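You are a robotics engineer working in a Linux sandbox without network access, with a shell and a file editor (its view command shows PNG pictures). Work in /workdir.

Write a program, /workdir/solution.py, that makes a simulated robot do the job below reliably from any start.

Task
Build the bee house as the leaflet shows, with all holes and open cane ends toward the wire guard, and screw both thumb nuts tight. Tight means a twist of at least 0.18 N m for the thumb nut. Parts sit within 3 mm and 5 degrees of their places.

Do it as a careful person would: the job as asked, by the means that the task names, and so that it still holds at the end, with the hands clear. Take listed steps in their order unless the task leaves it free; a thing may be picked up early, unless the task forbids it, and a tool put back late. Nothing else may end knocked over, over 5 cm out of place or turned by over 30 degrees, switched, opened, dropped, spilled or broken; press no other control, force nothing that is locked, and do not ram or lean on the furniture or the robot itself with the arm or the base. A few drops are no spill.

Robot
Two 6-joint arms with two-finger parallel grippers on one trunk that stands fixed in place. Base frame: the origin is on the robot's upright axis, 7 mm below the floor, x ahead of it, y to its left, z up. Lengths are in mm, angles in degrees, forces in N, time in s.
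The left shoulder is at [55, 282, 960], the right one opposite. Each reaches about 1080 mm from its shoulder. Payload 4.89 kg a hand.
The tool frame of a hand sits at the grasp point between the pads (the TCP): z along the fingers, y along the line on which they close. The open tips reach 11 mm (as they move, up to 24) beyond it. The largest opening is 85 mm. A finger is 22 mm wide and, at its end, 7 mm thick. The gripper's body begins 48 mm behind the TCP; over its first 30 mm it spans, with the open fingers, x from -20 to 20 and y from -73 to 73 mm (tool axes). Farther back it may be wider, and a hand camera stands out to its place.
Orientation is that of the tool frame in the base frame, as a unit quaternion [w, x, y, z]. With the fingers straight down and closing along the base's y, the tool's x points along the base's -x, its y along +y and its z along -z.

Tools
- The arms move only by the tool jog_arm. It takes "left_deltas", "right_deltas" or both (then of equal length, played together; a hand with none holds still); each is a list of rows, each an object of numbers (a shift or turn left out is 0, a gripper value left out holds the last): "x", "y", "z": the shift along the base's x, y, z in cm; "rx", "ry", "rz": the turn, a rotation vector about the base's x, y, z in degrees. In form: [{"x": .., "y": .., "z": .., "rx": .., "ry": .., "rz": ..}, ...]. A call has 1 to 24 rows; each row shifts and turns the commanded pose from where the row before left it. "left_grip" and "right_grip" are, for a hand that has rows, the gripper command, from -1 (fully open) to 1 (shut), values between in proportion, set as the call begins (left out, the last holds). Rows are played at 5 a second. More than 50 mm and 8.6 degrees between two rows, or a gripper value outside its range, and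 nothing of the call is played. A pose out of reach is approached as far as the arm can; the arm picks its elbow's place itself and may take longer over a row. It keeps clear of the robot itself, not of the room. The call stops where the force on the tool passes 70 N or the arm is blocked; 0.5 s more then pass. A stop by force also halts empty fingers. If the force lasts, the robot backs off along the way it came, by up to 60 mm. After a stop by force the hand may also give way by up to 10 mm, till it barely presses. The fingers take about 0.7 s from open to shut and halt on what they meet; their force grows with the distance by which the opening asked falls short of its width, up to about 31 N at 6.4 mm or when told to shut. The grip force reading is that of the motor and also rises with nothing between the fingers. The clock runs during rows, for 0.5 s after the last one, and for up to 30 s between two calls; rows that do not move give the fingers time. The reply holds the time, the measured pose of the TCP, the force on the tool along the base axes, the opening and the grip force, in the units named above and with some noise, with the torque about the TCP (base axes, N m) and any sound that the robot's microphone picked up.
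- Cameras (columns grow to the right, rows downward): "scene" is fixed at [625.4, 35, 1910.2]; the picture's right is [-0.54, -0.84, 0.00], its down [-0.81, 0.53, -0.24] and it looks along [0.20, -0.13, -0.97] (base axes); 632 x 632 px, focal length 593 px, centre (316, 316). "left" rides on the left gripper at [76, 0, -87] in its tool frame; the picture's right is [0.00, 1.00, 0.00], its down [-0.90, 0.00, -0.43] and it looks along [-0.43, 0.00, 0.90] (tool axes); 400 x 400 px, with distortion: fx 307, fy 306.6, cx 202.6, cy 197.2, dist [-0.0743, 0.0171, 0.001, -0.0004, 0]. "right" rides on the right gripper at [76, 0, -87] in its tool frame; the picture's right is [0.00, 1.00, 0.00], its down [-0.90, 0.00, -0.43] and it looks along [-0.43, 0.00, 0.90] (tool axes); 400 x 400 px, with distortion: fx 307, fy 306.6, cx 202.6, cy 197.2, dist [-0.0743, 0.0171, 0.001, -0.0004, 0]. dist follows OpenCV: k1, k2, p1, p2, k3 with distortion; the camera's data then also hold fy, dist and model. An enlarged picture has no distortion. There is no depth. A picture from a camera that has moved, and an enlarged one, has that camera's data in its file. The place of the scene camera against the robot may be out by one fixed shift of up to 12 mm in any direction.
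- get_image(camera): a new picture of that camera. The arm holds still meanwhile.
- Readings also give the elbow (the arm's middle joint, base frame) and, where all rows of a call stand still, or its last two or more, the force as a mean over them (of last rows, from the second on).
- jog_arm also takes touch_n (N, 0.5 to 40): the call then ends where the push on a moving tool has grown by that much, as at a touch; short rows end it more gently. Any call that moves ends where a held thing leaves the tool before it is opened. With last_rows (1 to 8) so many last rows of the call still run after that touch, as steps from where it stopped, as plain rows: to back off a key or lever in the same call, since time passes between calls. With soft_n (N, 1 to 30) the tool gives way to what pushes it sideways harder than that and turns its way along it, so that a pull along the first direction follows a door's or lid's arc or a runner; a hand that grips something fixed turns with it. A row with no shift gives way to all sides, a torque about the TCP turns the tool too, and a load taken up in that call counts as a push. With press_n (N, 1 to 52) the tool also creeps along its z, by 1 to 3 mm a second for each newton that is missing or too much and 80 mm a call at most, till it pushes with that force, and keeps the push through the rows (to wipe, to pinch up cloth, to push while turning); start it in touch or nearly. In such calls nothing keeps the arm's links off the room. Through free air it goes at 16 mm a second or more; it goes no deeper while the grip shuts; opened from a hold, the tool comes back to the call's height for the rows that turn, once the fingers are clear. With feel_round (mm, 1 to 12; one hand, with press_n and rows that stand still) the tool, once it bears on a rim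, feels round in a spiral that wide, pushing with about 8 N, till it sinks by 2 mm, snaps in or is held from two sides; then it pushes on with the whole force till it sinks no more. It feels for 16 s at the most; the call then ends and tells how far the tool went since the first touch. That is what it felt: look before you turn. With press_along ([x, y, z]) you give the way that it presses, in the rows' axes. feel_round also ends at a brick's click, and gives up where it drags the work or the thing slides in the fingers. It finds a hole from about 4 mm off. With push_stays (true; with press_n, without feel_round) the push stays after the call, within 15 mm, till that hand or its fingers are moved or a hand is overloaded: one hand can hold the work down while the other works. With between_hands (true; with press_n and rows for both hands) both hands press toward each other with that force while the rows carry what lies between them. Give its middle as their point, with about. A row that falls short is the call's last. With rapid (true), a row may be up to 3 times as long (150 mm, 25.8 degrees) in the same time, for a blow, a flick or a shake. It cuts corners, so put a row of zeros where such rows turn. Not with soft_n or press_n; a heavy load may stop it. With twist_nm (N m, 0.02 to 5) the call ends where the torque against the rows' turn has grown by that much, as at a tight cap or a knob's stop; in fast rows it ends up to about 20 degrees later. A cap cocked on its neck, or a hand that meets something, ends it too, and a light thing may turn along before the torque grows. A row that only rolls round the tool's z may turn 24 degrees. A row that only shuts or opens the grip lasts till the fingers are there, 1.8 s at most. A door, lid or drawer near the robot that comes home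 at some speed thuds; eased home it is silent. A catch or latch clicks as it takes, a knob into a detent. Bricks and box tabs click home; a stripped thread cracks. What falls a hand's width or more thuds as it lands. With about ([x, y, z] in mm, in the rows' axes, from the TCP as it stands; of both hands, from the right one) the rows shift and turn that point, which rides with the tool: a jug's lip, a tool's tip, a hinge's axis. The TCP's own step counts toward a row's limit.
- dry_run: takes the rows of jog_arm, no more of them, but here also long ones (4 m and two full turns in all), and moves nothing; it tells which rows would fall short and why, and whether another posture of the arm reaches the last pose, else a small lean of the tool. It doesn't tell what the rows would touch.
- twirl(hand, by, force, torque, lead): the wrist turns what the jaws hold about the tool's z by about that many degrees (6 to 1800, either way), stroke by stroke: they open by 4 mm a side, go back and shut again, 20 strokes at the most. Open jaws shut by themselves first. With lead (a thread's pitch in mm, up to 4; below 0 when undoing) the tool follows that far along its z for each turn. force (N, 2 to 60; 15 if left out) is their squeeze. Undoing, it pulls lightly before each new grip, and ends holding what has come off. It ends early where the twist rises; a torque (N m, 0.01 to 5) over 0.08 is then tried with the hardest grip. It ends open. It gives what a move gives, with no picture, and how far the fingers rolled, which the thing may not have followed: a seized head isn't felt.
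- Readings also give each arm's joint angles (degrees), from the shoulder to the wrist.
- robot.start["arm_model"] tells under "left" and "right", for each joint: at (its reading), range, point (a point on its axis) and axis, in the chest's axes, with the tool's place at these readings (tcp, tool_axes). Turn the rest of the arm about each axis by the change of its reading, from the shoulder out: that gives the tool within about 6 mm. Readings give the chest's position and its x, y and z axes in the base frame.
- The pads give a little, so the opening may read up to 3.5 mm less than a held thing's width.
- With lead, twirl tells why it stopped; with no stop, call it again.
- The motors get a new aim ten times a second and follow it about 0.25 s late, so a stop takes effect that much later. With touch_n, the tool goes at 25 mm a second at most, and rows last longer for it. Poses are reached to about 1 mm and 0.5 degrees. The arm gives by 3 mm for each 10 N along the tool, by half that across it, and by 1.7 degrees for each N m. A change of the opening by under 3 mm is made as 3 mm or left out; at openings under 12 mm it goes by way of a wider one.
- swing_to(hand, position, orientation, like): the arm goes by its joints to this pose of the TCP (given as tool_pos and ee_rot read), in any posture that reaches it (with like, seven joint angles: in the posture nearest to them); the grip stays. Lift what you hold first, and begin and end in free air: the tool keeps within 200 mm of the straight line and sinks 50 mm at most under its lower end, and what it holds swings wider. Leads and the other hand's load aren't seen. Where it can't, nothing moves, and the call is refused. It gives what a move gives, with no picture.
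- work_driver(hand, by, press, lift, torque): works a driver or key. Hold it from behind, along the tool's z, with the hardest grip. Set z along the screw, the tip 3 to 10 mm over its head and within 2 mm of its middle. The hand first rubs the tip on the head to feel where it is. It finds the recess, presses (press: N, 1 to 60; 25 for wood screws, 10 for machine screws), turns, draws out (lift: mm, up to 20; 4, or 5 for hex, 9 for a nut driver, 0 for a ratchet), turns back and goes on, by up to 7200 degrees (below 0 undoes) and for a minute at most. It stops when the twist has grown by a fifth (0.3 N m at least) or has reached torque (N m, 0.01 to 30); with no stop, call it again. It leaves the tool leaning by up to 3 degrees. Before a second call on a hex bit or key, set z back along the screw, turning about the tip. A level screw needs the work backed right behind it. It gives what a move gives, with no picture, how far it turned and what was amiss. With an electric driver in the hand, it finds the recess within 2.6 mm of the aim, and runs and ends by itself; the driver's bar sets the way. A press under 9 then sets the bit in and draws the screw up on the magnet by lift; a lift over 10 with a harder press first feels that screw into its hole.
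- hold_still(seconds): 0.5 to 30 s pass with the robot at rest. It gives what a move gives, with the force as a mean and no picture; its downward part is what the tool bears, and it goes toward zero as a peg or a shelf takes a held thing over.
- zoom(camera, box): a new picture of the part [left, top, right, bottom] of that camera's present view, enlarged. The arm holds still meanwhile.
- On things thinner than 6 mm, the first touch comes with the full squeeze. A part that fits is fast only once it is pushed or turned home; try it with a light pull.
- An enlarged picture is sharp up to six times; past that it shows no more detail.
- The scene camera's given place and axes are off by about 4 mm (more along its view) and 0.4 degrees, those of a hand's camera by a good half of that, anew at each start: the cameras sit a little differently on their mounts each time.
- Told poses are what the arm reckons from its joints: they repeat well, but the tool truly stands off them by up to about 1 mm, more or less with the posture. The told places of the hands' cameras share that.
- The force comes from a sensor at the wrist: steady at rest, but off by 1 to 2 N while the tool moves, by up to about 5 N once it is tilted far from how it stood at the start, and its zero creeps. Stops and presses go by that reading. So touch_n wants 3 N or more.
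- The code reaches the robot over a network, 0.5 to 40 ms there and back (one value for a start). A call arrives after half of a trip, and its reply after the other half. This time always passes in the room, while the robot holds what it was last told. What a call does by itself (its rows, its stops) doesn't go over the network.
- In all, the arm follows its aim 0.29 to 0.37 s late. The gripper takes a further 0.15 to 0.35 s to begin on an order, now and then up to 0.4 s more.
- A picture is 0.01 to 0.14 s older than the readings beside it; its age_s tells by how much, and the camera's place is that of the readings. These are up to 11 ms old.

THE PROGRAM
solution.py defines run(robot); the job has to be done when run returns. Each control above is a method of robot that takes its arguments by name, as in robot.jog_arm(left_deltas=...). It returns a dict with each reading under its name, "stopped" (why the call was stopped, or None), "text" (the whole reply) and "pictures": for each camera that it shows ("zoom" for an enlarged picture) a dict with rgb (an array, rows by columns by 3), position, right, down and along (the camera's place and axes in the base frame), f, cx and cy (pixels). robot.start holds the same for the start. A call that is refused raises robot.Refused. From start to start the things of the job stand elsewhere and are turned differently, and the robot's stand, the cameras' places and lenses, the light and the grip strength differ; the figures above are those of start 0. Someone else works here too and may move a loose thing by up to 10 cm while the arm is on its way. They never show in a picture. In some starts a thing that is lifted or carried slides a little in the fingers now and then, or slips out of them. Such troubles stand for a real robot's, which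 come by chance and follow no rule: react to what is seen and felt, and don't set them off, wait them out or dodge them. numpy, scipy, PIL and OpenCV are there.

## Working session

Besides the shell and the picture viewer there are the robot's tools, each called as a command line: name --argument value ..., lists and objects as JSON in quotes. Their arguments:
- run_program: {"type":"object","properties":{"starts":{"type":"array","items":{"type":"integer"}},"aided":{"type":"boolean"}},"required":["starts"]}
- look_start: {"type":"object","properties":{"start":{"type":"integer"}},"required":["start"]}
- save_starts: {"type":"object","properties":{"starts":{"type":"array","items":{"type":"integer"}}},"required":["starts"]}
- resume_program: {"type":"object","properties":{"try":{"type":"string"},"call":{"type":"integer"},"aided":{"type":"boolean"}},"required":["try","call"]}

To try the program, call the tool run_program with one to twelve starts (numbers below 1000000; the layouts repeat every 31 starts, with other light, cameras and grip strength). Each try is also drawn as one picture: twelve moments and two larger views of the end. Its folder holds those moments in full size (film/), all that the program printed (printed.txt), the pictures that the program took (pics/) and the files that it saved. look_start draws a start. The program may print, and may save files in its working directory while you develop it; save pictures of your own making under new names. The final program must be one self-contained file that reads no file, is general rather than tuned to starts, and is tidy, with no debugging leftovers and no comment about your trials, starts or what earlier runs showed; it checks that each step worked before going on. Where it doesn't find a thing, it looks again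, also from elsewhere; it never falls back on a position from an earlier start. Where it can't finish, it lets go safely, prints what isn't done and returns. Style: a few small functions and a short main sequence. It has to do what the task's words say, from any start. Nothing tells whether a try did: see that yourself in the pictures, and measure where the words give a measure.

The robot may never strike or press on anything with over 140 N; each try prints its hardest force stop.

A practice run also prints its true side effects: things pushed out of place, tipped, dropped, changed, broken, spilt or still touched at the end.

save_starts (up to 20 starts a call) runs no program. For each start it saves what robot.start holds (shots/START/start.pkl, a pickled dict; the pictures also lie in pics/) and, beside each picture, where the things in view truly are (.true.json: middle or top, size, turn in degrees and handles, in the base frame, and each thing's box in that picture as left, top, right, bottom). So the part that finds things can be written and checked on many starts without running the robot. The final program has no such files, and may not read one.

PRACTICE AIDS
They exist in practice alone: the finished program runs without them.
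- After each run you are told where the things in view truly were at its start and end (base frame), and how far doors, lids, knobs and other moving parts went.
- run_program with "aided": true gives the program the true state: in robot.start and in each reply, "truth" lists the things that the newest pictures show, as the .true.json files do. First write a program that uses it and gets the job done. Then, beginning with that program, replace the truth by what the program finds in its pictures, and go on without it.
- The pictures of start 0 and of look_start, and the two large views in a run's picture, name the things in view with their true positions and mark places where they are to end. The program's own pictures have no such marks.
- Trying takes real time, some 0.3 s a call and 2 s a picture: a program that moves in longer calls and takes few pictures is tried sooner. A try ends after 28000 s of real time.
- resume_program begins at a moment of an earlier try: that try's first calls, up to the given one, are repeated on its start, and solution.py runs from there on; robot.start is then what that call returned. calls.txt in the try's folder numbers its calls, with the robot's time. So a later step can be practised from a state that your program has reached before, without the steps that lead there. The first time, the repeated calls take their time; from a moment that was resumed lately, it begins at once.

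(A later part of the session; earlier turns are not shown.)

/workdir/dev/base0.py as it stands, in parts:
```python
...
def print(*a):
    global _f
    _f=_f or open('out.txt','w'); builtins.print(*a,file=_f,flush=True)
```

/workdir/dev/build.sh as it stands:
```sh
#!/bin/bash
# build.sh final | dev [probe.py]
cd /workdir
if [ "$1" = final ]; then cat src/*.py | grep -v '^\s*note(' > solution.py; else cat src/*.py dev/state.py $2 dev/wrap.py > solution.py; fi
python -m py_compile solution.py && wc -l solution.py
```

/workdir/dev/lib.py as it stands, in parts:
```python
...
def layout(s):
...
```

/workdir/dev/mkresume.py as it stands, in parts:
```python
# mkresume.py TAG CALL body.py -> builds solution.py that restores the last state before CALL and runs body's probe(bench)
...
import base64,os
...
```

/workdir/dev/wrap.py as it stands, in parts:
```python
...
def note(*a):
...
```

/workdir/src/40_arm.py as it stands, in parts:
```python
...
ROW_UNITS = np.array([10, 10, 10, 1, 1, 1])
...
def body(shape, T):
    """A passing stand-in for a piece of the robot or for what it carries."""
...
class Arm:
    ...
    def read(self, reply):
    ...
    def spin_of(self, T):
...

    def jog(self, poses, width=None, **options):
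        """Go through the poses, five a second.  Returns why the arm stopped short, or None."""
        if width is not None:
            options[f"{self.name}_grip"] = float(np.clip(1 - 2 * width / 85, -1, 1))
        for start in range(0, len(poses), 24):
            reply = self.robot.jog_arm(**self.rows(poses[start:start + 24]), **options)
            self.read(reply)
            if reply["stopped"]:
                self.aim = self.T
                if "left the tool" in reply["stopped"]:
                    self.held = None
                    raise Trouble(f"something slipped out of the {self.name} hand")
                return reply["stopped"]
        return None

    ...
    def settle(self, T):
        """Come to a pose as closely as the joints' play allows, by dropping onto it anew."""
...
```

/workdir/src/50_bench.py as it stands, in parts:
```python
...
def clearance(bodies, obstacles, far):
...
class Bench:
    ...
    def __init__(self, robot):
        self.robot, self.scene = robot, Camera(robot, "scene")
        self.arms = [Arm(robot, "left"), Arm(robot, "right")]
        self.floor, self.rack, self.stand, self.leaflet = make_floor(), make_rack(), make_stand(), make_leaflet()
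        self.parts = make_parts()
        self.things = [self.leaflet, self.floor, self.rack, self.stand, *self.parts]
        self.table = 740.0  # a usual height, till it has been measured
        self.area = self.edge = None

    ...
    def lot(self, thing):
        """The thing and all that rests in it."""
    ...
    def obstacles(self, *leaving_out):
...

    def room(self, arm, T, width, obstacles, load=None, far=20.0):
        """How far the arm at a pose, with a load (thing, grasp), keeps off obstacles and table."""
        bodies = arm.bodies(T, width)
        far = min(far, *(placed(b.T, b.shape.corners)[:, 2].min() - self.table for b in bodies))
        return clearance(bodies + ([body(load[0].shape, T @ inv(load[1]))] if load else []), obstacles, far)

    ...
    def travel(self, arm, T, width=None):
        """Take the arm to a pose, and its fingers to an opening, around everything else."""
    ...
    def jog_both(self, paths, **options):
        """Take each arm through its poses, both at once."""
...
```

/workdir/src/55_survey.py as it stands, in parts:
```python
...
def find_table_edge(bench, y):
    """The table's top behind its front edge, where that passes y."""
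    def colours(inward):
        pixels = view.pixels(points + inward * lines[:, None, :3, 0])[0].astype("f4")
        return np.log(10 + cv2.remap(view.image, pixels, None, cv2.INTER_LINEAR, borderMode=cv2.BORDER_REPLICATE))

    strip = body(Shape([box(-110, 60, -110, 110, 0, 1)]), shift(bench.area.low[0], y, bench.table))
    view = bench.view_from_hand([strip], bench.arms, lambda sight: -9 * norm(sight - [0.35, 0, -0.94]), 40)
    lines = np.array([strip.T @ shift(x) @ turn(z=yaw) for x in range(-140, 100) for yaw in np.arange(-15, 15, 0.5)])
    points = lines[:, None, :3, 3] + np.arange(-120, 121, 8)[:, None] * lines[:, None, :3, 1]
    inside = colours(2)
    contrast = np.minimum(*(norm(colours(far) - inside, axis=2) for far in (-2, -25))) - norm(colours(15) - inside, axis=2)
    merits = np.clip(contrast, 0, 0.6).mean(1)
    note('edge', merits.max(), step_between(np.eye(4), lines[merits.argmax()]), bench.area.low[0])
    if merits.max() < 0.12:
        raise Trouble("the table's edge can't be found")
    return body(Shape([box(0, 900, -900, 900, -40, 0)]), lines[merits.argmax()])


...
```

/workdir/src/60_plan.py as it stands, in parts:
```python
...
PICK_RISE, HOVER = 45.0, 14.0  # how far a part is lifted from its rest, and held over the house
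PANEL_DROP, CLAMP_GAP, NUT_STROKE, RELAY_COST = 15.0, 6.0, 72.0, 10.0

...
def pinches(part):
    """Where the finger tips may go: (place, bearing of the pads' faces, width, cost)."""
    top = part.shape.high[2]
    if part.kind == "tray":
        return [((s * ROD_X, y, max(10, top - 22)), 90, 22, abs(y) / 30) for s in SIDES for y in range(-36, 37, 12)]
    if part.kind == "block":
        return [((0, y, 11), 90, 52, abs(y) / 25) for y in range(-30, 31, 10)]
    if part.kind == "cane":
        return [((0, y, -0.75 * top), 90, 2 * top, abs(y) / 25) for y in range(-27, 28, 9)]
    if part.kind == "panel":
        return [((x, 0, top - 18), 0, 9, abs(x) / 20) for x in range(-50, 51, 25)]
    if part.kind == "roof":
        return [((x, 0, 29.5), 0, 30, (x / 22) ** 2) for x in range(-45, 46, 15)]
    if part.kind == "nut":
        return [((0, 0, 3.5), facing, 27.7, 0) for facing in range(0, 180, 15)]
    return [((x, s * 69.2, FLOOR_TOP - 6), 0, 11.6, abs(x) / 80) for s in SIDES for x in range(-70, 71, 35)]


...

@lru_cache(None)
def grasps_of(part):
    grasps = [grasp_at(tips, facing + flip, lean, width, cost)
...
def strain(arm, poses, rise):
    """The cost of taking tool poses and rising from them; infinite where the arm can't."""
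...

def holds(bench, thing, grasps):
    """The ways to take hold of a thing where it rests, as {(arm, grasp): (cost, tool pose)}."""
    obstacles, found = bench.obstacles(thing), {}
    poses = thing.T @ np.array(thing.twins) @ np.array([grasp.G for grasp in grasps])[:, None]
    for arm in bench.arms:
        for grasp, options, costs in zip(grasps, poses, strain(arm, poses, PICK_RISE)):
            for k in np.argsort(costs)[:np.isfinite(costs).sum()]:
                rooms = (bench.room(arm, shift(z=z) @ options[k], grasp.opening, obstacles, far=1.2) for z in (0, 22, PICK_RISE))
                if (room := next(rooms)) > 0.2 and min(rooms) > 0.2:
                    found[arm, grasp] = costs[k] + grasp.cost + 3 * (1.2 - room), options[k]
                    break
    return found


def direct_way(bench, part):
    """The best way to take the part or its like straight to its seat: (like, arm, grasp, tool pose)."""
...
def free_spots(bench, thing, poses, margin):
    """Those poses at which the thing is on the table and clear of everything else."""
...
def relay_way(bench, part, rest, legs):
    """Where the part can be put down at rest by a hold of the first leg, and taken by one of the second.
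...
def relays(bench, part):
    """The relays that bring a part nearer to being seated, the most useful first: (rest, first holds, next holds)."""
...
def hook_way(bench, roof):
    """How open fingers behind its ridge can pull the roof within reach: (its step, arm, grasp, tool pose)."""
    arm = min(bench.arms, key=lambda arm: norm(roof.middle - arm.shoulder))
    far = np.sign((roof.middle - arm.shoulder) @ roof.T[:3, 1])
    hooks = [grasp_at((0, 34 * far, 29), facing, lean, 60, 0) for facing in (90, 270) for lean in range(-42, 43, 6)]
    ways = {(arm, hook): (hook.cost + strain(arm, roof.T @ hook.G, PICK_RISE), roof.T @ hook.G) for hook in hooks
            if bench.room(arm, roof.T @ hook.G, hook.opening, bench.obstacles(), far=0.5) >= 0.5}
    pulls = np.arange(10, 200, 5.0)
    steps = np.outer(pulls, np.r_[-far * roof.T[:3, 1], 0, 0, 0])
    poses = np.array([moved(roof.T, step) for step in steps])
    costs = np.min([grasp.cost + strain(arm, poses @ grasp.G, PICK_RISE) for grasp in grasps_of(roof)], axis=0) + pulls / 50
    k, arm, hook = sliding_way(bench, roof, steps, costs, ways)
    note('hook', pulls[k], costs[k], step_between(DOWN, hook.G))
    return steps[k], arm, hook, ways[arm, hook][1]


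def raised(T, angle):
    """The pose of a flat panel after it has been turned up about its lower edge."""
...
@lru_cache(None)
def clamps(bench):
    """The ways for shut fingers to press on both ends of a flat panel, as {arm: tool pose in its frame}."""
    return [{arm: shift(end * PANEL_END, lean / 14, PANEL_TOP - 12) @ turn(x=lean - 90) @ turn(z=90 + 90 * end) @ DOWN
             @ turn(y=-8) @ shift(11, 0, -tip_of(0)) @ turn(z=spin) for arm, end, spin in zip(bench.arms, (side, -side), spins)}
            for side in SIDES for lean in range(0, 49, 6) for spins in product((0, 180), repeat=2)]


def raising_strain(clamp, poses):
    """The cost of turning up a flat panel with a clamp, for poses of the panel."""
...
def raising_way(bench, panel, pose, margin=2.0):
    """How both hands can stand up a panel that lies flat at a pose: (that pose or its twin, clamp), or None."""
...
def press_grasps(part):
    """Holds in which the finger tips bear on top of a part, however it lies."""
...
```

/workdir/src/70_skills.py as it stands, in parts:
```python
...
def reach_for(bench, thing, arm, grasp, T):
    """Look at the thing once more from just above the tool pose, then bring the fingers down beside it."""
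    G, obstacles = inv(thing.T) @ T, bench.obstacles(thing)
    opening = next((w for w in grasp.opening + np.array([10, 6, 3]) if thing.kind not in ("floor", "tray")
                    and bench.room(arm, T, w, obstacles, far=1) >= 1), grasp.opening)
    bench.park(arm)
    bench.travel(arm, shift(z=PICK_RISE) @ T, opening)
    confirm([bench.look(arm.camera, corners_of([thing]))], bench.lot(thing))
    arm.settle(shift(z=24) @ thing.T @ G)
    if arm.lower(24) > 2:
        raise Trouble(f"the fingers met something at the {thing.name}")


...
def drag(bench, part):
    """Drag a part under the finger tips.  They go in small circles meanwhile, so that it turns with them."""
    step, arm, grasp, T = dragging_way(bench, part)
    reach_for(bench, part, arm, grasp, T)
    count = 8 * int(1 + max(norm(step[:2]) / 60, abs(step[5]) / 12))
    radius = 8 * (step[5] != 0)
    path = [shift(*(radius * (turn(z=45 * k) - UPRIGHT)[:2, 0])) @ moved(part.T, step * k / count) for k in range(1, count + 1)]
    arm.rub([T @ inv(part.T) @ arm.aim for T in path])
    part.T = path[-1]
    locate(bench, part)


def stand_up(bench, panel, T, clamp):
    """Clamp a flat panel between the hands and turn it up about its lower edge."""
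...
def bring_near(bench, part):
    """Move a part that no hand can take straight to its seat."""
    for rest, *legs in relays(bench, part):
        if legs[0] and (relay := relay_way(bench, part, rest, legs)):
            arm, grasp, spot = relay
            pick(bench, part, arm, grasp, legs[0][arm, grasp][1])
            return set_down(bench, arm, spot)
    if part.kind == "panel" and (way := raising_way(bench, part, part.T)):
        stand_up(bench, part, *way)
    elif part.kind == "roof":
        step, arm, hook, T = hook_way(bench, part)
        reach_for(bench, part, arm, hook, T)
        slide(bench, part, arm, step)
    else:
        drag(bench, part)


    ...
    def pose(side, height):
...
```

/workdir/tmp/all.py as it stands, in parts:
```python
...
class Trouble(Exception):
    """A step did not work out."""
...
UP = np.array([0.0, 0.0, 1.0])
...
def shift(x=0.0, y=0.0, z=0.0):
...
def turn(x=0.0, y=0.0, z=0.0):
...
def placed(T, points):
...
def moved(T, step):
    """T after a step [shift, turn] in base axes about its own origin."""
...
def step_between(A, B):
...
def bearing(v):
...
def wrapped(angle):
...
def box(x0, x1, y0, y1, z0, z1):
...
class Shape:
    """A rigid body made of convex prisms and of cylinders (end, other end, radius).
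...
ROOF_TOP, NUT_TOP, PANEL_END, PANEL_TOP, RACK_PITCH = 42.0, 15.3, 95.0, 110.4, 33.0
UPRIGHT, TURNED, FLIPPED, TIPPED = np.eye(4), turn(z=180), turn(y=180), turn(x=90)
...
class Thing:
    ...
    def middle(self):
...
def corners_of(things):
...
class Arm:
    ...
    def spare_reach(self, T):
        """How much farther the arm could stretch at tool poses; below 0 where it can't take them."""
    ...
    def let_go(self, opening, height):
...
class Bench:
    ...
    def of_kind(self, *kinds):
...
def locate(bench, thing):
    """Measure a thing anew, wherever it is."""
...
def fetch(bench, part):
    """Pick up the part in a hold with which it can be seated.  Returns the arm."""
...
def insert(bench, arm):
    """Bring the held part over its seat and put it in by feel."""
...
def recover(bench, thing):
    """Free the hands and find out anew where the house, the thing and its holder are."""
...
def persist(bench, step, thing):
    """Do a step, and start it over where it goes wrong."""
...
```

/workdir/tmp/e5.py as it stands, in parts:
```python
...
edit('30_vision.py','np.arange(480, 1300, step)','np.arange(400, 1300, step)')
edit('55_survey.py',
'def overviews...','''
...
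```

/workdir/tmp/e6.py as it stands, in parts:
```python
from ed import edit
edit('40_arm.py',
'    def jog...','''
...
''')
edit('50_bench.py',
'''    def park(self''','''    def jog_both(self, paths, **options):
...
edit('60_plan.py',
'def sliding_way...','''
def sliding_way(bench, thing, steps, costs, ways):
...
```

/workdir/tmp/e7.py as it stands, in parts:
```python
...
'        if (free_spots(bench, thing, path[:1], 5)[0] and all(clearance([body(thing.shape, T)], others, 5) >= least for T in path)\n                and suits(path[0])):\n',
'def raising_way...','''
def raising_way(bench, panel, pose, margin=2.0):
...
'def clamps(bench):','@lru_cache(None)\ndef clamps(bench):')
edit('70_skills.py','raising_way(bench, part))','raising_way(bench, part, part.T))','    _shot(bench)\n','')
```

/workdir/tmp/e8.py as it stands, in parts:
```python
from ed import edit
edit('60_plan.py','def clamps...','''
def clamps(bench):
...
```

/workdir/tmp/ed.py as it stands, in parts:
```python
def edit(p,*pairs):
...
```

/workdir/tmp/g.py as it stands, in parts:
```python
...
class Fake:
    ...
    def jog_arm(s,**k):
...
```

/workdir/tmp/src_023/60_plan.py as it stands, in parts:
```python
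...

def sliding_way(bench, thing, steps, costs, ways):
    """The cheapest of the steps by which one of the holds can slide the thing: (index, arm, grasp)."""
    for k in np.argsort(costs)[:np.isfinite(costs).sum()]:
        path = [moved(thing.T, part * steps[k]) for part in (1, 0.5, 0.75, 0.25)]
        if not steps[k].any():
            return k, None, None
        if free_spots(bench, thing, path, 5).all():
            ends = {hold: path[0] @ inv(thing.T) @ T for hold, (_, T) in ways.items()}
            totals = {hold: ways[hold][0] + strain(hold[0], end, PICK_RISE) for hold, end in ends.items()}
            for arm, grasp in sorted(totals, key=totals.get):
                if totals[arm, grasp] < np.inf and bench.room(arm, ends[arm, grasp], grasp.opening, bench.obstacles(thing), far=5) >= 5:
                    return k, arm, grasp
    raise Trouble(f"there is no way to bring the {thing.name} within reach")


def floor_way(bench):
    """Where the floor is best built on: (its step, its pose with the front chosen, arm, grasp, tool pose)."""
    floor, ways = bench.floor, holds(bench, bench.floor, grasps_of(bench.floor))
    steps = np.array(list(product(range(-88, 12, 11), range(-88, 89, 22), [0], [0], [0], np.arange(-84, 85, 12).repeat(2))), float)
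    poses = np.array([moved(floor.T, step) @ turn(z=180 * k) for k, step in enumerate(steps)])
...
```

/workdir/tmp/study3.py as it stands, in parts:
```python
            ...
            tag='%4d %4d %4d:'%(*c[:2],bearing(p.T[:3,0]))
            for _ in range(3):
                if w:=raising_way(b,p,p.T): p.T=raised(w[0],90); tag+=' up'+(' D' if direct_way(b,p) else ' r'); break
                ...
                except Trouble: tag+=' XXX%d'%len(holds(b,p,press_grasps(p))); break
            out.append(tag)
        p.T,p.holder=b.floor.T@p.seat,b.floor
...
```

```bash
cd /workdir; cat > tmp/t5.py <<'E'
import sys; sys.path.insert(0,"/workdir/dev")
from lib import *
b=layout(0)
for tilt in (0,10,20):
  for x in (520,580,640):
    print('tilt',tilt,'x',x,' headings -75..75; y=450..-150')
    for arm in b.arms:
        rows=[]
        for y in range(450,-151,-100):
            r=''
            for h in range(-75,76,15):
                Ts=np.array([shift(x,y,742)@turn(z=h)@turn(y=90+tilt)@turn(z=s) for s in (90,-90)])
                ok=(arm.spare_reach(Ts)>0)&(arm.spare_reach(shift(z=100)@Ts)>0)
                r+='.ab#'[ok[0]+2*ok[1]]
            rows.append(r)
        print('   ',arm.name[0],'|'.join(rows))
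E
python tmp/t5.py; grep -n "def \|edge" dev/base0.py | head -20; ls tmp/*.py
```

```text
tilt 0 x 520  headings -75..75; y=450..-150
    l #..........|...........|...........|...........|......#...#|#...##....#|######.....
    r ........###|......#####|.....######|.....######|#....##...#|#...#......|...........
tilt 0 x 580  headings -75..75; y=450..-150
    l #..........|...........|...........|...........|.....##...#|#######....|######.....
    r ...........|.......####|.....######|.....######|....#######|#...##.....|...........
tilt 0 x 640  headings -75..75; y=450..-150
    l ...........|........#..|.......#...|......##...|.#..###....|#######....|######.....
    r ...........|.......####|.....######|.....######|....#######|....###..#.|...##......
tilt 10 x 520  headings -75..75; y=450..-150
    l #..........|#.......#..|.......#...|......#...#|.#...##...#|######....#|######...#.
    r .......####|.....######|.....######|.#...######|#....######|#...##...#.|#...#......
tilt 10 x 580  headings -75..75; y=450..-150
    l #........#.|........#..|.......#...|......##...|.######...#|#######...#|######.....
    r ........###|......#####|.....######|.....######|#...#######|#...######.|...##......
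tilt 10 x 640  headings -75..75; y=450..-150
    l #.......##.|...#...##..|..#...##...|..######...|.######...#|#######....|#######....
    r ...........|......#####|.....######|....#######|....#######|#...######.|...######..
tilt 20 x 520  headings -75..75; y=450..-150
    l ##......##.|#..#....#..|..#...##...|.##..###..#|#######..##|#######..##|#######..#.
    r .......####|.....######|.....######|.#..#######|##..#######|##..#######|#..###..##.
tilt 20 x 580  headings -75..75; y=450..-150
    l #...#...##.|#..#...##..|..##..###..|.#######..#|########..#|#######..##|#######..#.
    r .......####|.....######|....#######|.#..#######|##..#######|#..########|#..#######.
tilt 20 x 640  headings -75..75; y=450..-150
    l #..#######.|...######..|..#######..|.#######..#|########..#|#######...#|#######....
    r .........#.|......#####|....#######|....#######|#...#######|#..########|#..#######.
5:def unit(v): return np.asarray(v,float)/np.linalg.norm(v)
6:def rot(v): return Rot.from_rotvec(v,degrees=True).as_matrix()
7:def pose(p=(0,0,0),R=np.eye(3)):
10:def rv(R): return Rot.from_matrix(R).as_rotvec(degrees=True)
12:    def __init__(s,robot,name):
14:    def read(s,r):
18:    def jog(s,rows,grip=None,**k):
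23:    def go(s,T,step=40,turn=8,wait=0,**k):
32:    def grip(s,w,n=1): 
35:def snap(robot,cam,box=None,arms=(),tag=''):
42:def save(): pickle.dump(LOG,open('log.pkl','wb'))
43:def proj(p,P):
47:def box_for(robot,arm,P,rad):
54:def shot(robot,arm,P,rad,A,tag):
58:def print(*a):
tmp/all.py
tmp/body.py
tmp/c.py
tmp/cal.py
tmp/cstat.py
tmp/e1.py
tmp/e2.py
tmp/e3.py
tmp/e4.py
tmp/e5.py
tmp/e6.py
tmp/e7.py
tmp/e8.py
tmp/ed.py
tmp/g.py
tmp/h.py
tmp/probe.py
tmp/probe1.py
tmp/probe2.py
tmp/study.py
tmp/study2.py
tmp/study3.py
tmp/study4.py
tmp/t1.py
tmp/t2.py
tmp/t3.py
tmp/t4.py
tmp/t5.py
tmp/v.py
```

```bash
cd /workdir; ls runs | tail -22 | tr '\n' ' '; for d in runs/020* runs/021* runs/022*; do echo == $d; cut -c1-170 $d/out.txt | head -40; done; cat tmp/t2.py | head -40
```

```text
019_start71 019_start72 019_start73 019_start74 019_start75 019_start77 019_start79 020_start64 021_start64 022_start64 023_start62 023_start64 023_start65 023_start70 023_start72 023_start74 023_start75 023_start77 023_start79 023_start80 023_start81 023_start82 == runs/020_start64
[2 737s] above 0.88 [932.29 199.23 736.19] 167.65946756079236 [931.6 199.1 800.2] [1.2 0.4 1.3] [-0.05  0.2  -0.04] 85.1
[3 741s] lowered 48 left 3.0 [ 0.6 -0.1  5.4] [-0.05  0.3  -0.05]
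[4 741s] touch 0.72 [932.39 199.22 736.19] 168.07909229625662 [931.7 199.1 755.2] [ 0.6 -0.1  5.4] [-0.05  0.3  -0.05] 85.1
[6 745s] drag8 None 0.83 [883.68 199.25 736.19] 167.8267063051672 [883.9 198.9 755.1] [ 4.8 -0.9  8.6] [-0.04  0.3   0.06] 85.6
[8 749s] turn None 0.71 [887.27 200.07 736.19] 167.7611135655746 [881.8 197.8 752.8] [-1.6 -0.6  7.9] [-0.37  0.23 -0.17] 86.0
[10 752s] back None 0.8 [878.4  203.42 736.2 ] 166.9657732551558 [883.2 198.2 752.9] [ 3.8 -1.6  8.8] [-0.25  0.27  0.16] 86.0
[12 756s] both None 0.82 [809.43 235.04 736.2 ] 153.3274998824587 [813.5 228.5 753.1] [ 3.9 -1.5  5.4] [-0.08  0.36  0.03] 86.0
[14 759s] up 0.85 [808.84 235.21 736.2 ] 153.16690323789328 [811.7 229.2 796. ] [ 1.5 -0.3  0.5] [ 0.04  0.19 -0.04] 85.1
[21 774s] 500 -45 -90 -999.0 -90.0 every row is in reach
[22 774s] 500 -45 90 -999.0 90.0 left hand would fall short: row 1, 2 (row 1: the arm can't take that pose from this posture; short by 51.0 mm and 12.0 degrees; another p
[23 774s] 500 0 -90 415.0 90.0 left hand would fall short: row 1, 2 (row 1: joint 4 at its end (1 is at the shoulder); short by 85.0 mm and 18.0 degrees; another posture 
[24 774s] 500 0 90 415.0 -90.0 left hand would fall short: row 1, 2 (row 1: joint 4 at its end (1 is at the shoulder); short by 93.0 mm and 18.0 degrees; another posture 
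[25 774s] 500 45 -90 363.0 90.0 left hand would fall short: row 1, 2 (row 1: joint 4 at its end (1 is at the shoulder); short by 46.0 mm and 11.0 degrees; another posture
[26 774s] 500 45 90 363.0 -90.0 left hand would fall short: row 1, 2 (row 1: joint 4 at its end (1 is at the shoulder); short by 12.0 mm and 2.0 degrees; another posture 
[27 774s] 200 -45 -90 370.0 90.0 left hand would fall short: row 1, 2 (row 1: joint 4 at its end (1 is at the shoulder); short by 9.0 mm and 3.0 degrees; another posture 
[28 774s] 200 -45 90 370.0 -90.0 left hand would fall short: row 1, 2 (row 1: joint 4 at its end (1 is at the shoulder); short by 24.0 mm and 11.0 degrees; another postur
[29 774s] 200 0 -90 365.0 90.0 left hand would fall short: row 1, 2 (row 1: joint 4 at its end (1 is at the shoulder); short by 15.0 mm and 5.0 degrees; another posture o
[30 774s] 200 0 90 365.0 -90.0 left hand would fall short: row 1, 2 (row 1: joint 4 at its end (1 is at the shoulder); short by 9.0 mm and 3.0 degrees; another posture of
[31 774s] 200 45 -90 -999.0 90.0 left hand would fall short: row 1, 2 (row 1: the arm would meet the robot's body; short by 44.0 mm and 21.0 degrees; no clear posture rea
[32 774s] 200 45 90 -999.0 -90.0 left hand would fall short: row 1, 2 (row 1: joint 5 at its end (1 is at the shoulder); short by 25.0 mm and 9.0 degrees; no clear postur
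[33 774s] -100 -45 -90 250.0 90.0 every row is in reach
[34 774s] -100 -45 90 250.0 -90.0 every row is in reach
[35 774s] -100 0 -90 162.0 90.0 every row is in reach
[36 774s] -100 0 90 162.0 -90.0 every row is in reach
[37 774s] -100 45 -90 -999.0 -90.0 left hand would fall short: row 1, 2 (row 1: joint 5 at its end (1 is at the shoulder); short by 15.0 mm and 23.0 degrees; no clear pos
[38 774s] -100 45 90 -999.0 90.0 left hand would fall short: row 1, 2 (row 1: the arm would meet the robot's body; short by 31.0 mm and 32.0 degrees; no clear posture rea
== runs/021_start64
[2 740s] lowered 36 left 1.3999999999999773 [ 0.7 -0.2  2.9] [ 0.04  0.15 -0.02]
[3 742s]   f [-4.1 -4.3 17.2] [ 0.06  0.46 -0.02]
[4 746s] Traceback (most recent call last):
  File "solution.py", line 1703, in run
    try: _run(_Rec(robot))
         ~~~~^^^^^^^^^^^^^
  File "solution.py", line 1671, in run
    def run(robot): probe(resumed(robot))
                    ~~~~~^^^^^^^^^^^^^^^^
  File "solution.py", line 1662, in probe
    rub(g,12,0.2,15);
    ~~~^^^^^^^^^^^^^
  File "solution.py", line 1659, in rub
    y0=bearing(g.T[:3,0]); s=arm.jog([A]*3+poses,press_n=press,press_along=[0,0,-1]); note('  f',arm.force,arm.torque); arm.aim=arm.T; arm.rise(60)
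                                                                                                                                       ~~~~~~~~^^^^
  File "solution.py", line 777, in rise
    self.move(line(self.aim, first, 8)[:-2] + line(first, top, 16)[1:])
    ~~~~~~~~~^^^^^^^^^^^^^^^^^^^^^^^^^^^^^^^^^^^^^^^^^^^^^^^^^^^^^^^^^^
  File "solution.py", line 769, in move
    raise Trouble(f"the {self.name} arm stopped short ({stop})")
<run_path>.Trouble: the left arm stopped short (None)

== runs/022_start64
[2 740s] lowered 36 left 1.6000000000000227 [-0.2  0.   3.5] [ 0.02  0.11 -0.01]
[3 742s]   f [-5.4 -4.4 17.7] [ 0.03  0.45 -0.05]
[5 745s] rub [12, 0.2, 15, 12, None] 0.82 [931.52 199.05 736.19] 179.4 [932.4 198.9 797.2] [ 1.3  0.1 -1. ] [-0.02  0.17 -0.01] 85.1
[5 745s]    followed 11.7
[6 749s] lowered 66 left 16.59999999999991 [1.5 0.3 0.4] [-0.03  0.15  0.01]
[9 754s] drag 0.85 [912.88 151.29 736.19] 179.4 [912.  148.5 804.5] [ 1.2 -0.5 -1.3] [ 0.05  0.18 -0.01] 85.1
[12 765s] lowered 36 left 2.400000000000091 [0.6 0.1 4. ] [-0.02  0.22 -0.01]
[14 772s]   f [-4.8 -3.  17.3] [-0.05  0.21 -0.16]
[16 775s] rub [40, 0.2, 15, 12, None] 0.65 [914.17 149.2  736.19] -142.0 [913.4 151.4 797. ] [ 1.2  0.1 -0.6] [-0.02  0.14 -0.02] 85.1
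[16 775s]    followed 38.6
[18 781s] lowered 36 left 1.5 [0.7 0.4 3. ] [-0.1   0.23 -0.01]
[19 784s]   f [-3.3 -2.2 15.2] [0.03 0.27 0.29]
[21 786s] rub [-40, 0.4, 15, 12, None] 0.8 [914.22 149.07 736.2 ] -178.6 [913.7 149.8 797.6] [ 0.7  0.3 -0.5] [-0.06  0.08 -0.01] 85.1
[21 786s]    followed -36.5
[23 792s] lowered 36 left 2.599999999999909 [0.2 0.9 3.6] [-0.08  0.15  0.02]
[25 799s]   f [-2.9 -2.1  8.9] [0.06 0.14 0.1 ]
[27 802s] rub [-40, 0.2, 7, 12, None] 0.56 [913.56 148.25 736.2 ] 142.4 [914.1 148.7 803.2] [ 1.2  0.3 -0.8] [-0.06  0.15 -0.01] 85.1
[27 802s]    followed -39.0
[30 813s] lowered 36 left 1.7000000000000455 [-0.1  0.5  3.3] [-0.03  0.12  0.01]
[31 816s]   f [-7.1 -2.5 27.3] [-0.03  0.33 -0.45]
[33 819s] rub [40, 0.4, 25, 12, None] 0.82 [913.81 142.96 736.2 ] 175.8 [913.6 148.7 790.2] [ 1.3  0.2 -0.8] [-0.05  0.15  0.  ] 85.1
[33 819s]    followed 33.4
[35 824s] either [0.84 0.42]
[35 824s] inspect panel stand left 0.84 [837.01 348.35   0.    -0.     0.     5.15]
[35 824s] Traceback (most recent call last):
  File "solution.py", line 1703, in run
    try: _run(_Rec(robot))
         ~~~~^^^^^^^^^^^^^
  File "solution.py", line 1671, in run
    def run(robot): probe(resumed(robot))
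                    ~~~~~^^^^^^^^^^^^^^^^
  File "solution.py", line 1665, in probe
    locate(b,b.stand); like,arm,grasp,T=direct_way(b,p); pick(b,p,arm,grasp,T)
                       ^^^^^^^^^^^^^^^^
TypeError: cannot unpack non-iterable NoneType object

import sys; sys.path.insert(0,"/workdir/dev")
from lib import *
ims=[]
for tag,call,name,k in eval(sys.argv[1]):
    L=records(tag); print(tag,[(i,L[i][1]['camera']) for i in range(call-3,call+12) if L[i][0]=='zoom'])
    b,arm,vs=moment(tag,call); t=[p for p in b.parts if p.name==name][k]; t0=time.time(); t.holder=None
    Ts=sightings(b,t,vs[0]); print('%.0fs'%(time.time()-t0))
    if Ts: t.T=Ts[0]
    ims.append(overlay(vs[0],[t],500))
    hand=[i for i in range(call+1,call+8) if L[i][0]=='zoom' and L[i][1]['camera']!='scene'][:2]
    if Ts and hand:
        b,arm,vs=moment(tag,*hand); t.T=Ts[0]; t0=time.time()
        for v in vs: v.ignore(b.obstacles(t))
        m=either_way(b,vs,[t],ANYHOW); print(m,vec(t.T),b.table,b.supports(t),'%.0fs'%(time.time()-t0))
        ims+=[overlay(v,[t],500) for v in vs]
    while len(ims)%3: ims.append(ims[0]*0)
cv2.imwrite('/workdir/tmp/a.png',np.vstack([np.hstack(ims[i:i+3]) for i in range(0,len(ims),3)])[...,::-1])
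```

```bash
cd /workdir/tmp && cp -r ../src src_twohand && cat > e9.py <<'E'
from ed import edit
edit('60_plan.py','def raised...','','@lru_cache(None)\ndef clamps(bench):','def clamps(bench):','def clamps...','','def raising_strain...','','def raising_way...','',
'PANEL_DROP, CLAMP_GAP, NUT_STROKE, RELAY_COST = 15.0, 6.0, 72.0, 10.0','PANEL_DROP, OVERHANG, NUT_STROKE, RELAY_COST = 15.0, 34.0, 72.0, 10.0',
'def sliding_way...','''
def sliding_way(bench, thing, steps, costs, ways):
    """The cheapest of the steps by which one of the holds can slide the thing: (index, arm, grasp)."""
    others = bench.obstacles(*bench.lot(thing))
    least = min(5, clearance([thing], others, 7) - 2)
    for k in np.argsort(costs)[:np.isfinite(costs).sum()]:
        path = [moved(thing.T, part * steps[k]) for part in np.linspace(1, 0.1, 10)]
        if not steps[k].any():
            return k, None, None
        if all(clearance([body(thing.shape, T)], others, 5) >= least for T in path):
            ends = {hold: path @ (inv(thing.T) @ T) for hold, (_, T) in ways.items()}
            totals = {hold: ways[hold][0] + strain(hold[0], end, PICK_RISE).max() for hold, end in ends.items()}
            for arm, grasp in sorted(totals, key=totals.get):
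                poses = ends[arm, grasp]
                if (totals[arm, grasp] < np.inf and abs(np.diff(arm.spin_of(poses))).max() < 90
                        and all(bench.room(arm, T, grasp.opening, others, far=2) >= 2 for T in poses)):
                    return k, arm, grasp
    raise Trouble(f"there is no way to bring the {thing.name} within reach")
''',
'''    k, arm, hook = sliding_way(bench, roof, steps, costs, ways)''','''    k, arm, hook = sliding_way(bench, roof, steps, np.where(free_spots(bench, roof, poses, 5), costs, np.inf), ways)''',
'def dragging_way...','''
def overhangs(bench, panel):
    """The steps that leave the top of a flat panel over the table's edge where a hand can take it, and their costs."""
    steps, costs, others = [], [], bench.obstacles(panel)
    hands = [(arm, grasp) for arm in bench.arms for grasp in grasps_of(panel) if grasp.cost < 2.5]
    for y in range(-500, 501, 25):
        T = bench.edge @ shift(PANEL_TOP - OVERHANG, y, bench.table) @ turn(z=-90) @ panel.rests[1]
        easy = sum(strain(arm, T @ grasp.G, PICK_RISE) < np.inf and bench.room(arm, T @ grasp.G, 40, others, far=8) >= 8
                   for arm, grasp in hands)
        if easy and clearance([body(panel.shape, T)], others, 15) >= 15:
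            found = [step_between(panel.T, T @ twin) * [1, 1, 0, 0, 0, 1] for twin in panel.twins if (panel.T @ twin)[2, 1] > 0]
            steps, costs = steps + found, costs + [20 / easy] * len(found)
    return np.reshape(steps, (-1, 6)), np.array(costs)


def dragging_way(bench, part):
    """How fingers that bear on a part can drag it to a better place: (its step, arm, grasp, tool pose)."""
    def size(steps):
        return norm(steps * [1, 1, 0, 0, 0, 2], axis=-1) / 100

    yaws = range(-150, 151, 30) if part.kind == "panel" else [0]
    steps = np.array(list(product(range(-300, 151, 30), range(-360, 361, 30), [0], [0], [0], yaws)), float)
    steps = steps[free_spots(bench, part, [moved(part.T, step) for step in steps], 15) & (size(steps) > 0.4)]
    if part.kind == "panel":
        goals, costs = overhangs(bench, part)
        left = steps[:, None] - goals
        left[..., 5] = wrapped(left[..., 5])
        steps, costs = np.r_[goals, steps], np.r_[costs, (5 + costs + 3 * size(left)).min(1, initial=np.inf)]
    else:
        costs = np.min([abs(norm((part.middle - arm.shoulder + steps[:, :3])[:, :2], axis=1) - 720) for arm in bench.arms], axis=0) / 30
    ways = holds(bench, part, press_grasps(part))
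    k, arm, grasp = sliding_way(bench, part, steps, costs + size(steps), ways)
    note('drag', part.name, arm.name, steps[k], costs[k])
    return steps[k], arm, grasp, ways[arm, grasp][1]
''',
'def holds(bench, thing, grasps):','''def short_of(T, distance):
    """A pose on the way to a hold: over it, or behind it if the fingers are to close one above the other."""
    return shift(z=distance) @ T if abs(T[2, 1]) < 0.8 else T @ shift(z=-distance)


def holds(bench, thing, grasps):''',
'bench.room(arm, shift(z=z) @ options[k], grasp.opening','bench.room(arm, short_of(options[k], z), grasp.opening')
edit('70_skills.py','def stand_up...','','''    if part.kind == "panel" and (way := raising_way(bench, part, part.T)):
        stand_up(bench, part, *way)
    elif part.kind == "roof":''','''    if part.kind == "roof":''',
'''    step, arm, grasp, T = dragging_way(bench, part)
''','''    if part.kind == "panel":
        bench.edge = find_table_edge(bench, part.middle[1])
    step, arm, grasp, T = dragging_way(bench, part)
''','(turn(z=45 * k) - UPRIGHT)','(UPRIGHT - turn(z=45 * k))',
'''    bench.travel(arm, shift(z=PICK_RISE) @ T, opening)''','''    bench.travel(arm, short_of(T, PICK_RISE), opening)''',
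'''    arm.settle(shift(z=24) @ thing.T @ G)
    if arm.lower(24) > 2:''','''    arm.settle(short_of(thing.T @ G, 24))
    if arm.lower(24, way=(T - short_of(T, 1))[:3, 3]) > 2:''')
edit('40_arm.py','    def rows...','','    def jog(self, poses','''    def row(self, T):
        """The row that moves the aim on to a pose."""
        row = (step_between(self.aim, T) / ROW_UNITS).round(2)
        self.aim = moved(self.aim, row * ROW_UNITS)
        return dict(zip(("x", "y", "z", "rx", "ry", "rz"), row.tolist()))

    def jog(self, poses''','''            reply = self.robot.jog_arm(**self.rows(poses[start:start + 24]), **options)''',
'''            options[f"{self.name}_deltas"] = [self.row(T) for T in poses[start:start + 24]]
            reply = self.robot.jog_arm(**options)''',
'    def lower...','''
    def lower(self, depth, force=5.0, way=-UP):
        """Go down, or another way, by feel.  Returns how much of the depth was left at the touch."""
        goal = self.T[:3, 3] @ way + depth
        heights = np.r_[np.arange(depth, 9, -5.0)[1:], np.arange(min(8, depth - 1), 0, -2.0), 0]
        self.jog([shift(*(depth - height) * way) @ self.aim for height in heights], touch_n=force)
        note('lowered', depth, 'left', round(goal - self.T[:3, 3] @ way, 1), self.force, self.torque)
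        return goal - self.T[:3, 3] @ way
''')
edit('50_bench.py','    def jog_both...','','''        self.area = self.edge = None''','''        self.edge = shift(-999)  # on the table's front edge, with x pointing inward; out of reach till it has been seen
        self.area = None''',
'''        far = min(far, *(placed(b.T, b.shape.corners)[:, 2].min() - self.table for b in bodies))''','''        far = min(far, *map(self.off_table, bodies))''',
'    def room(self','''    def off_table(self, thing):
        """How far a thing is over the table or in front of it."""
        corners = corners_of([thing])
        return max(corners[:, 2].min() - self.table, ((self.edge[:3, 3] - corners) @ self.edge[:3, 0]).min())

    def room(self''')
edit('55_survey.py','''    """The table's top behind its front edge, where that passes y."""''','''    """Find the table's front edge where it passes y.  Returns a pose on it, with x pointing inward."""''',
'''    return body(Shape([box(0, 900, -900, 900, -40, 0)]), lines[merits.argmax()])''','''    return shift(z=-bench.table) @ lines[merits.argmax()]''')
E
python e9.py; cd ..; python - <<'E'
s=open('tmp/study3.py').read()
a=s.index("            for _ in range(3):"); b=s.index("            out.append(tag)")
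s=s[:a]+'''            b.edge=shift(b.area.low[0]-25,p.middle[1])
            for _ in range(5):
                if w:=direct_way(b,p): tag+=' D'+w[1].name[0]; break
                if any(legs[0] and relay_way(b,p,rest,legs) for rest,*legs in relays(b,p)): tag+=' R'; break
                try: st,a,g,T=dragging_way(b,p); p.T=moved(p.T,st); tag+=' %s(%d %d %d)'%(a.name[0],*p.middle[:2],st[5])
                except Trouble: tag+=' XXX%d/%d'%(len(holds(b,p,press_grasps(p))),len(overhangs(b,p)[1])); break
'''+s[b:]
open('tmp/study3.py','w').write(s)
E
(timeout 500 python tmp/study3.py "range(8)" > tmp/o1.txt 2>&1 & timeout 500 python tmp/study3.py "range(8,16)" > tmp/o2.txt 2>&1; wait); cat tmp/o1.txt tmp/o2.txt
```

```text
 0  928  140  -67: l(648 115 -22) Dr |  988   58  -23: l(648 133 -66) R 8s
 1  823   82  -13: l(629 81 -76) Dr |  826    3  -10: l(629 78 100) Dr 7s
 2  843  123 -123: l(602 148 33) Dr |  838  128  152: l(602 128 117) Dr 7s
 3  917  363 -105: l(558 288 15) Dr |  852  339  154: l(558 289 115) Dr 6s
 4  815  194 -141: l(705 233 60) l(572 244 -8) Dr |  754  204  179: l(572 155 90) R 9s
 5  918   92    0: l(626 92 -89) Dr |  961   74 -115: l(626 49 25) Dr 6s
 6  878   98  -42: l(542 148 -47) Dr |  918  -56  -57: l(542 318 -32) Dr 7s
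 7  888  199  168: l(617 174 101) Dr |  837  206   -3: l(617 255 -86) R 7s
 8  719  195   34: l(617 170 -124) Dl |  883  226   18: l(617 176 -108) R 7s
 9  831  270  -93: l(586 270 3) Dr |  842  282  -42: l(586 257 -47) R 7s
10  788  251  -83: l(586 226 -6) Dr |  786  246  107: l(586 221 -17) R 7s
11  908   83 -162: l(610 108 72) Dr |  856  160  154: l(610 110 115) Dr 6s
12  775  205   23: l(591 255 -113) Dr |  841  213  -20: l(591 238 -69) Dr 6s
13  960  -37   -5: r(595 286 -84) Dr |  812  155 -161: l(595 105 71) Dr 6s
14  850   79  143: l(608 104 126) Dr |  938   32  166: l(608 83 103) Dr 6s
15  898  219 -154: l(601 344 64) Dr |  886  298  -19: l(601 273 -70) Dr 6s
```

```bash
cd /workdir; cat > tmp/body.py <<'E'
def probe(b):
    g,p=b.of_kind('panel'); g.T=np.array([[-0.9771, -0.0, 0.2126, 919.9789], [0.2126, -0.0, 0.9771, 145.3242], [-0.0, 1.0, 0.0, 736.1868], [0.0, 0.0, 0.0, 1.0]]); g.T[:3,:3]=Rotation.from_matrix(g.T[:3,:3]).as_matrix(); g.holder=None
    locate(b,g); persist(b,install,g)
    locate(b,b.stand); locate(b,p); note(p.T, p.holder)
    arm=fetch(b,p)
    spot=shift(800,150,b.table+3)@turn(z=bearing(p.T[:3,0])); spot=moved(spot,np.r_[0,0,0,20,0,0])
    b.travel(arm,spot@arm.grasp); arm.let_go(85,45)
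    recover(b,p); persist(b,install,p)
E
cd dev; python mkresume.py 019_start64 318 ../tmp/body.py; (cd ..; timeout 3000 python tmp/study2.py "range(31)" > tmp/o1.txt 2>&1 &) 
```

```text
1866 solution.py
state 318
```

resume_program --try "019_start64" --call 318

```text
start 64: the program ran to its end; ended at 1039 s after 73 calls; force stops 0; side effects: none; picture: runs/024_start64/film.png
truly, at the start (base frame, mm): bee house floor middle [881.0, -168.0, 820.0], turned -95.0 degrees; nest tray middle [834.0, 157.0, 754.0], turned -97.0 degrees; drilled block middle [674.0, -352.0, 749.0], turned 98.0 degrees; drilled block middle [674.0, -459.0, 749.0], turned -70.0 degrees; nest tray middle [977.0, 156.0, 747.0], turned -93.0 degrees; thick bamboo cane middle [718.0, -35.0, 746.0], turned -90.0 degrees; thick bamboo cane middle [718.0, -101.0, 746.0], turned -90.0 degrees; thick bamboo cane middle [718.0, -167.0, 746.0], turned 90.0 degrees; thick bamboo cane middle [719.0, -237.0, 746.0], turned -90.0 degrees; nest tray middle [697.0, 148.0, 744.0], turned -92.0 degrees; thin bamboo cane middle [718.0, -5.0, 744.0], turned -90.0 degrees; thin bamboo cane middle [718.0, -71.0, 744.0], turned 90.0 degrees; thin bamboo cane middle [718.0, -137.0, 744.0], turned -90.0 degrees; thin bamboo cane middle [719.0, -203.0, 744.0], turned -90.0 degrees; thin bamboo cane middle [719.0, -269.0, 744.0], turned -90.0 degrees; back panel middle [835.0, 370.0, 793.0], turned 5.0 degrees
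truly, at the end (base frame, mm): bee house floor middle [881.0, -168.0, 820.0], turned -95.0 degrees; nest tray middle [880.0, -168.0, 778.0], turned -95.0 degrees; drilled block middle [877.0, -204.0, 781.0], turned -94.0 degrees; drilled block middle [883.0, -132.0, 781.0], turned -95.0 degrees; nest tray middle [881.0, -167.0, 815.0], turned -95.0 degrees; thick bamboo cane middle [880.0, -185.0, 816.0], turned -95.0 degrees; nest tray middle [881.0, -168.0, 842.0], turned -95.0 degrees; thin bamboo cane middle [878.0, -196.0, 844.0], turned -95.0 degrees; thin bamboo cane middle [877.0, -226.0, 844.0], turned -95.0 degrees; thin bamboo cane middle [881.0, -167.0, 844.0], turned -95.0 degrees; thin bamboo cane middle [884.0, -139.0, 844.0], turned -95.0 degrees; thin bamboo cane middle [886.0, -110.0, 844.0], turned -95.0 degrees; back panel middle [835.0, 370.0, 793.0], turned 5.0 degrees; wire guard middle [638.0, 145.0, 736.0], turned 81.0 degrees; bee house roof middle [909.0, -489.0, 753.0], turned 144.0 degrees; thumb nut middle [677.0, -590.0, 739.0], turned -151.0 degrees
At the wire guard: something slipped out of the left hand.
At the wire guard: there is no clear way for the right arm.
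At the wire guard: there is no clear way for the right arm.
At the wire guard: there is no clear way for the right arm.
At the wire guard: there is no clear way for the right arm.
At the wire guard: there is no clear way for the right arm.
n probe
    locate(b,g); persist(b,install,g)
                 ~~~~~~~^^^^^^^^^^^^^
  File "solution.py", line 1782, in persist
    raise Trouble(f"every attempt at the {thing.name} failed")
<run_path>.Trouble: every attempt at the wire guard failed

real 255 s, cpu 90 s, calls 73
```

```bash
cd /workdir; cut -c1-200 runs/024_start64/out.txt | head -60; cut -c1-150 runs/024_start64/calls.txt | sed -n 319,350p
```

```text
[2 738s] either [0.74 0.68 0.25 0.62]
[2 738s] inspect wire guard left 0.74 [919.52 146.01   4.5   13.29 120.63 120.63] True
[2 738s] seated? wire guard [-315.33   71.24   -7.73  -72.57  -63.45   63.28]
[4 744s] edge 0.5892839 [616.98 199.89 731.69   0.     0.    -5.  ] 609.9752549370702
[4 744s] drag wire guard left [-230.79   -2.59   -0.      0.      0.     97.58] 0.9090909090909091
[6 752s] confirm wire guard 0.52 [ 0.65  0.37  0.54  0.   -0.06  0.34]
[7 754s] settled 0 [-0.21  0.23 -0.1   0.21  0.14  0.1 ]
[8 756s] lowered 24 left 0.2 [ 1.4 -0.4  0.9] [ 0.08  0.19 -0.04]
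[12 776s] TROUBLE wire guard something slipped out of the left hand [931.87 200.33 736.74]
[18 793s] either [0.8]
[18 793s] inspect floor right 0.8 [ 880.42 -167.29    0.81   -0.28    0.15  -94.7 ] True
[23 809s] either [0. 0. 0. 0.]
[23 809s] inspect wire guard left 0.0 [920.1  145.66   5.04  12.91 120.77 120.8 ] True
[26 817s] FIND wire guard scene 0.19 [ 786  296    0    0    0 -164] 0.00 [   0    0 -732    0    0    0] 0.43 [799 313   4   5   7   7] 0.35 [836 327  31 -14 136 104]
[30 834s] either [0. 0. 0. 0.]
[30 834s] inspect wire guard left 0.0 [821.25 318.79 -43.94  -2.93   7.87   3.04] False
[34 858s] either [0. 0. 0. 0.]
[34 858s] inspect wire guard left 0.0 [840.48 325.8    9.48 -14.26 166.86  29.2 ] False
[36 881s] FIND wire guard scene 0.48 [587 151   0   0   0  81] 0.85 [693 136   5  65 -76 -76] 0.45 [816 357  -1   1   1   6] 0.83 [693 136   9  71 -80 -74]
[40 909s] either [0.82 0.67 0.39 0.41]
[40 909s] inspect wire guard left 0.82 [692.72 136.15   4.19  64.8  -75.82 -76.13] True
[40 909s] seated? wire guard [-287.04 -153.95   -9.13   90.14   -3.27   -3.71]
[40 909s] direct wire guard right 0.9 [  0.    -0.   116.88   0.     0.   180.  ]
[41 925s] TROUBLE wire guard there is no clear way for the right arm [638.22 144.92 735.96]
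[44 935s] either [0.78]
[44 935s] inspect floor right 0.78 [ 880.8  -167.24    0.81   -0.28    0.15  -94.62] True
[48 949s] either [0.88 0.63 0.33 0.42]
[48 949s] inspect wire guard left 0.88 [692.69 136.01   4.19  64.8  -75.82 -76.13] True
[48 949s] seated? wire guard [-287.1  -153.94   -9.13   90.14   -3.33   -3.77]
[48 949s] direct wire guard right 0.9 [  0.    -0.   116.88   0.     0.   180.  ]
[49 955s] TROUBLE wire guard there is no clear way for the right arm [638.19 144.78 735.96]
[52 962s] either [0.77]
[52 962s] inspect floor right 0.77 [ 880.73 -167.23    0.81   -0.28    0.15  -94.64] True
[56 976s] either [0.86 0.62 0.32 0.45]
[56 976s] inspect wire guard left 0.86 [692.72 135.98   4.19  64.79 -75.83 -76.14] True
[56 976s] seated? wire guard [-287.01 -153.92   -9.13   90.14   -3.33   -3.77]
[56 976s] direct wire guard right 0.9 [  0.    -0.   116.88   0.     0.   180.  ]
[57 982s] TROUBLE wire guard there is no clear way for the right arm [638.23 144.77 735.96]
[60 990s] either [0.77]
[60 990s] inspect floor right 0.77 [ 880.59 -167.31    0.81   -0.28    0.15  -94.68] True
[64 1004s] either [0.88 0.63 0.33 0.45]
[64 1004s] inspect wire guard left 0.88 [692.74 136.31   4.2   64.8  -75.82 -76.12] True
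[64 1004s] seated? wire guard [-287.29 -153.99   -9.13   90.14   -3.28   -3.72]
[64 1004s] direct wire guard right 0.9 [  0.    -0.   116.88   0.     0.   180.  ]
[65 1010s] TROUBLE wire guard there is no clear way for the right arm [638.24 145.07 735.96]
[68 1019s] either [0.76]
[68 1019s] inspect floor right 0.76 [ 880.65 -167.32    0.81   -0.28    0.15  -94.67] True
[72 1033s] either [0.89 0.63 0.33 0.43]
[72 1033s] inspect wire guard left 0.89 [692.96 136.19   4.2   64.8  -75.82 -76.13] True
[72 1033s] seated? wire guard [-287.2  -153.8    -9.12   90.14   -3.28   -3.73]
[72 1033s] direct wire guard right 0.9 [  0.    -0.   116.88   0.     0.   180.  ]
[73 1039s] TROUBLE wire guard there is no clear way for the right arm [638.46 144.95 735.96]
[73 1039s] Traceback (most recent call last):
  File "solution.py", line 1864, in run
    try: _run(_Rec(robot))
         ~~~~^^^^^^^^^^^^^
  File "solution.py", line 1832, in run
    def run(robot): probe(resumed(robot))
                    ~~~~~^^^^^^^^^^^^^^^^
  File "solution.py", line 1825, in probe
319 737.5 s jog_arm
320 737.6 s zoom
321 744.2 s jog_arm
322 744.3 s zoom
323 752.2 s jog_arm
324 752.2 s zoom
325 754.4 s jog_arm
326 756.5 s jog_arm
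327 762.5 s jog_arm
328 768.9 s jog_arm
329 775.0 s jog_arm
330 776.3 s jog_arm
331 777.1 s jog_arm
332 780.2 s jog_arm
333 785.6 s jog_arm
334 791.1 s jog_arm
335 792.8 s jog_arm
336 792.8 s zoom
337 799.7 s jog_arm
338 801.4 s jog_arm
339 806.9 s jog_arm
340 808.9 s jog_arm
341 808.9 s zoom
342 814.7 s jog_arm
343 816.7 s jog_arm
344 816.7 s zoom
345 827.8 s jog_arm
346 827.8 s zoom
347 833.5 s jog_arm
348 833.5 s zoom
349 852.5 s jog_arm
350 852.5 s zoom
```

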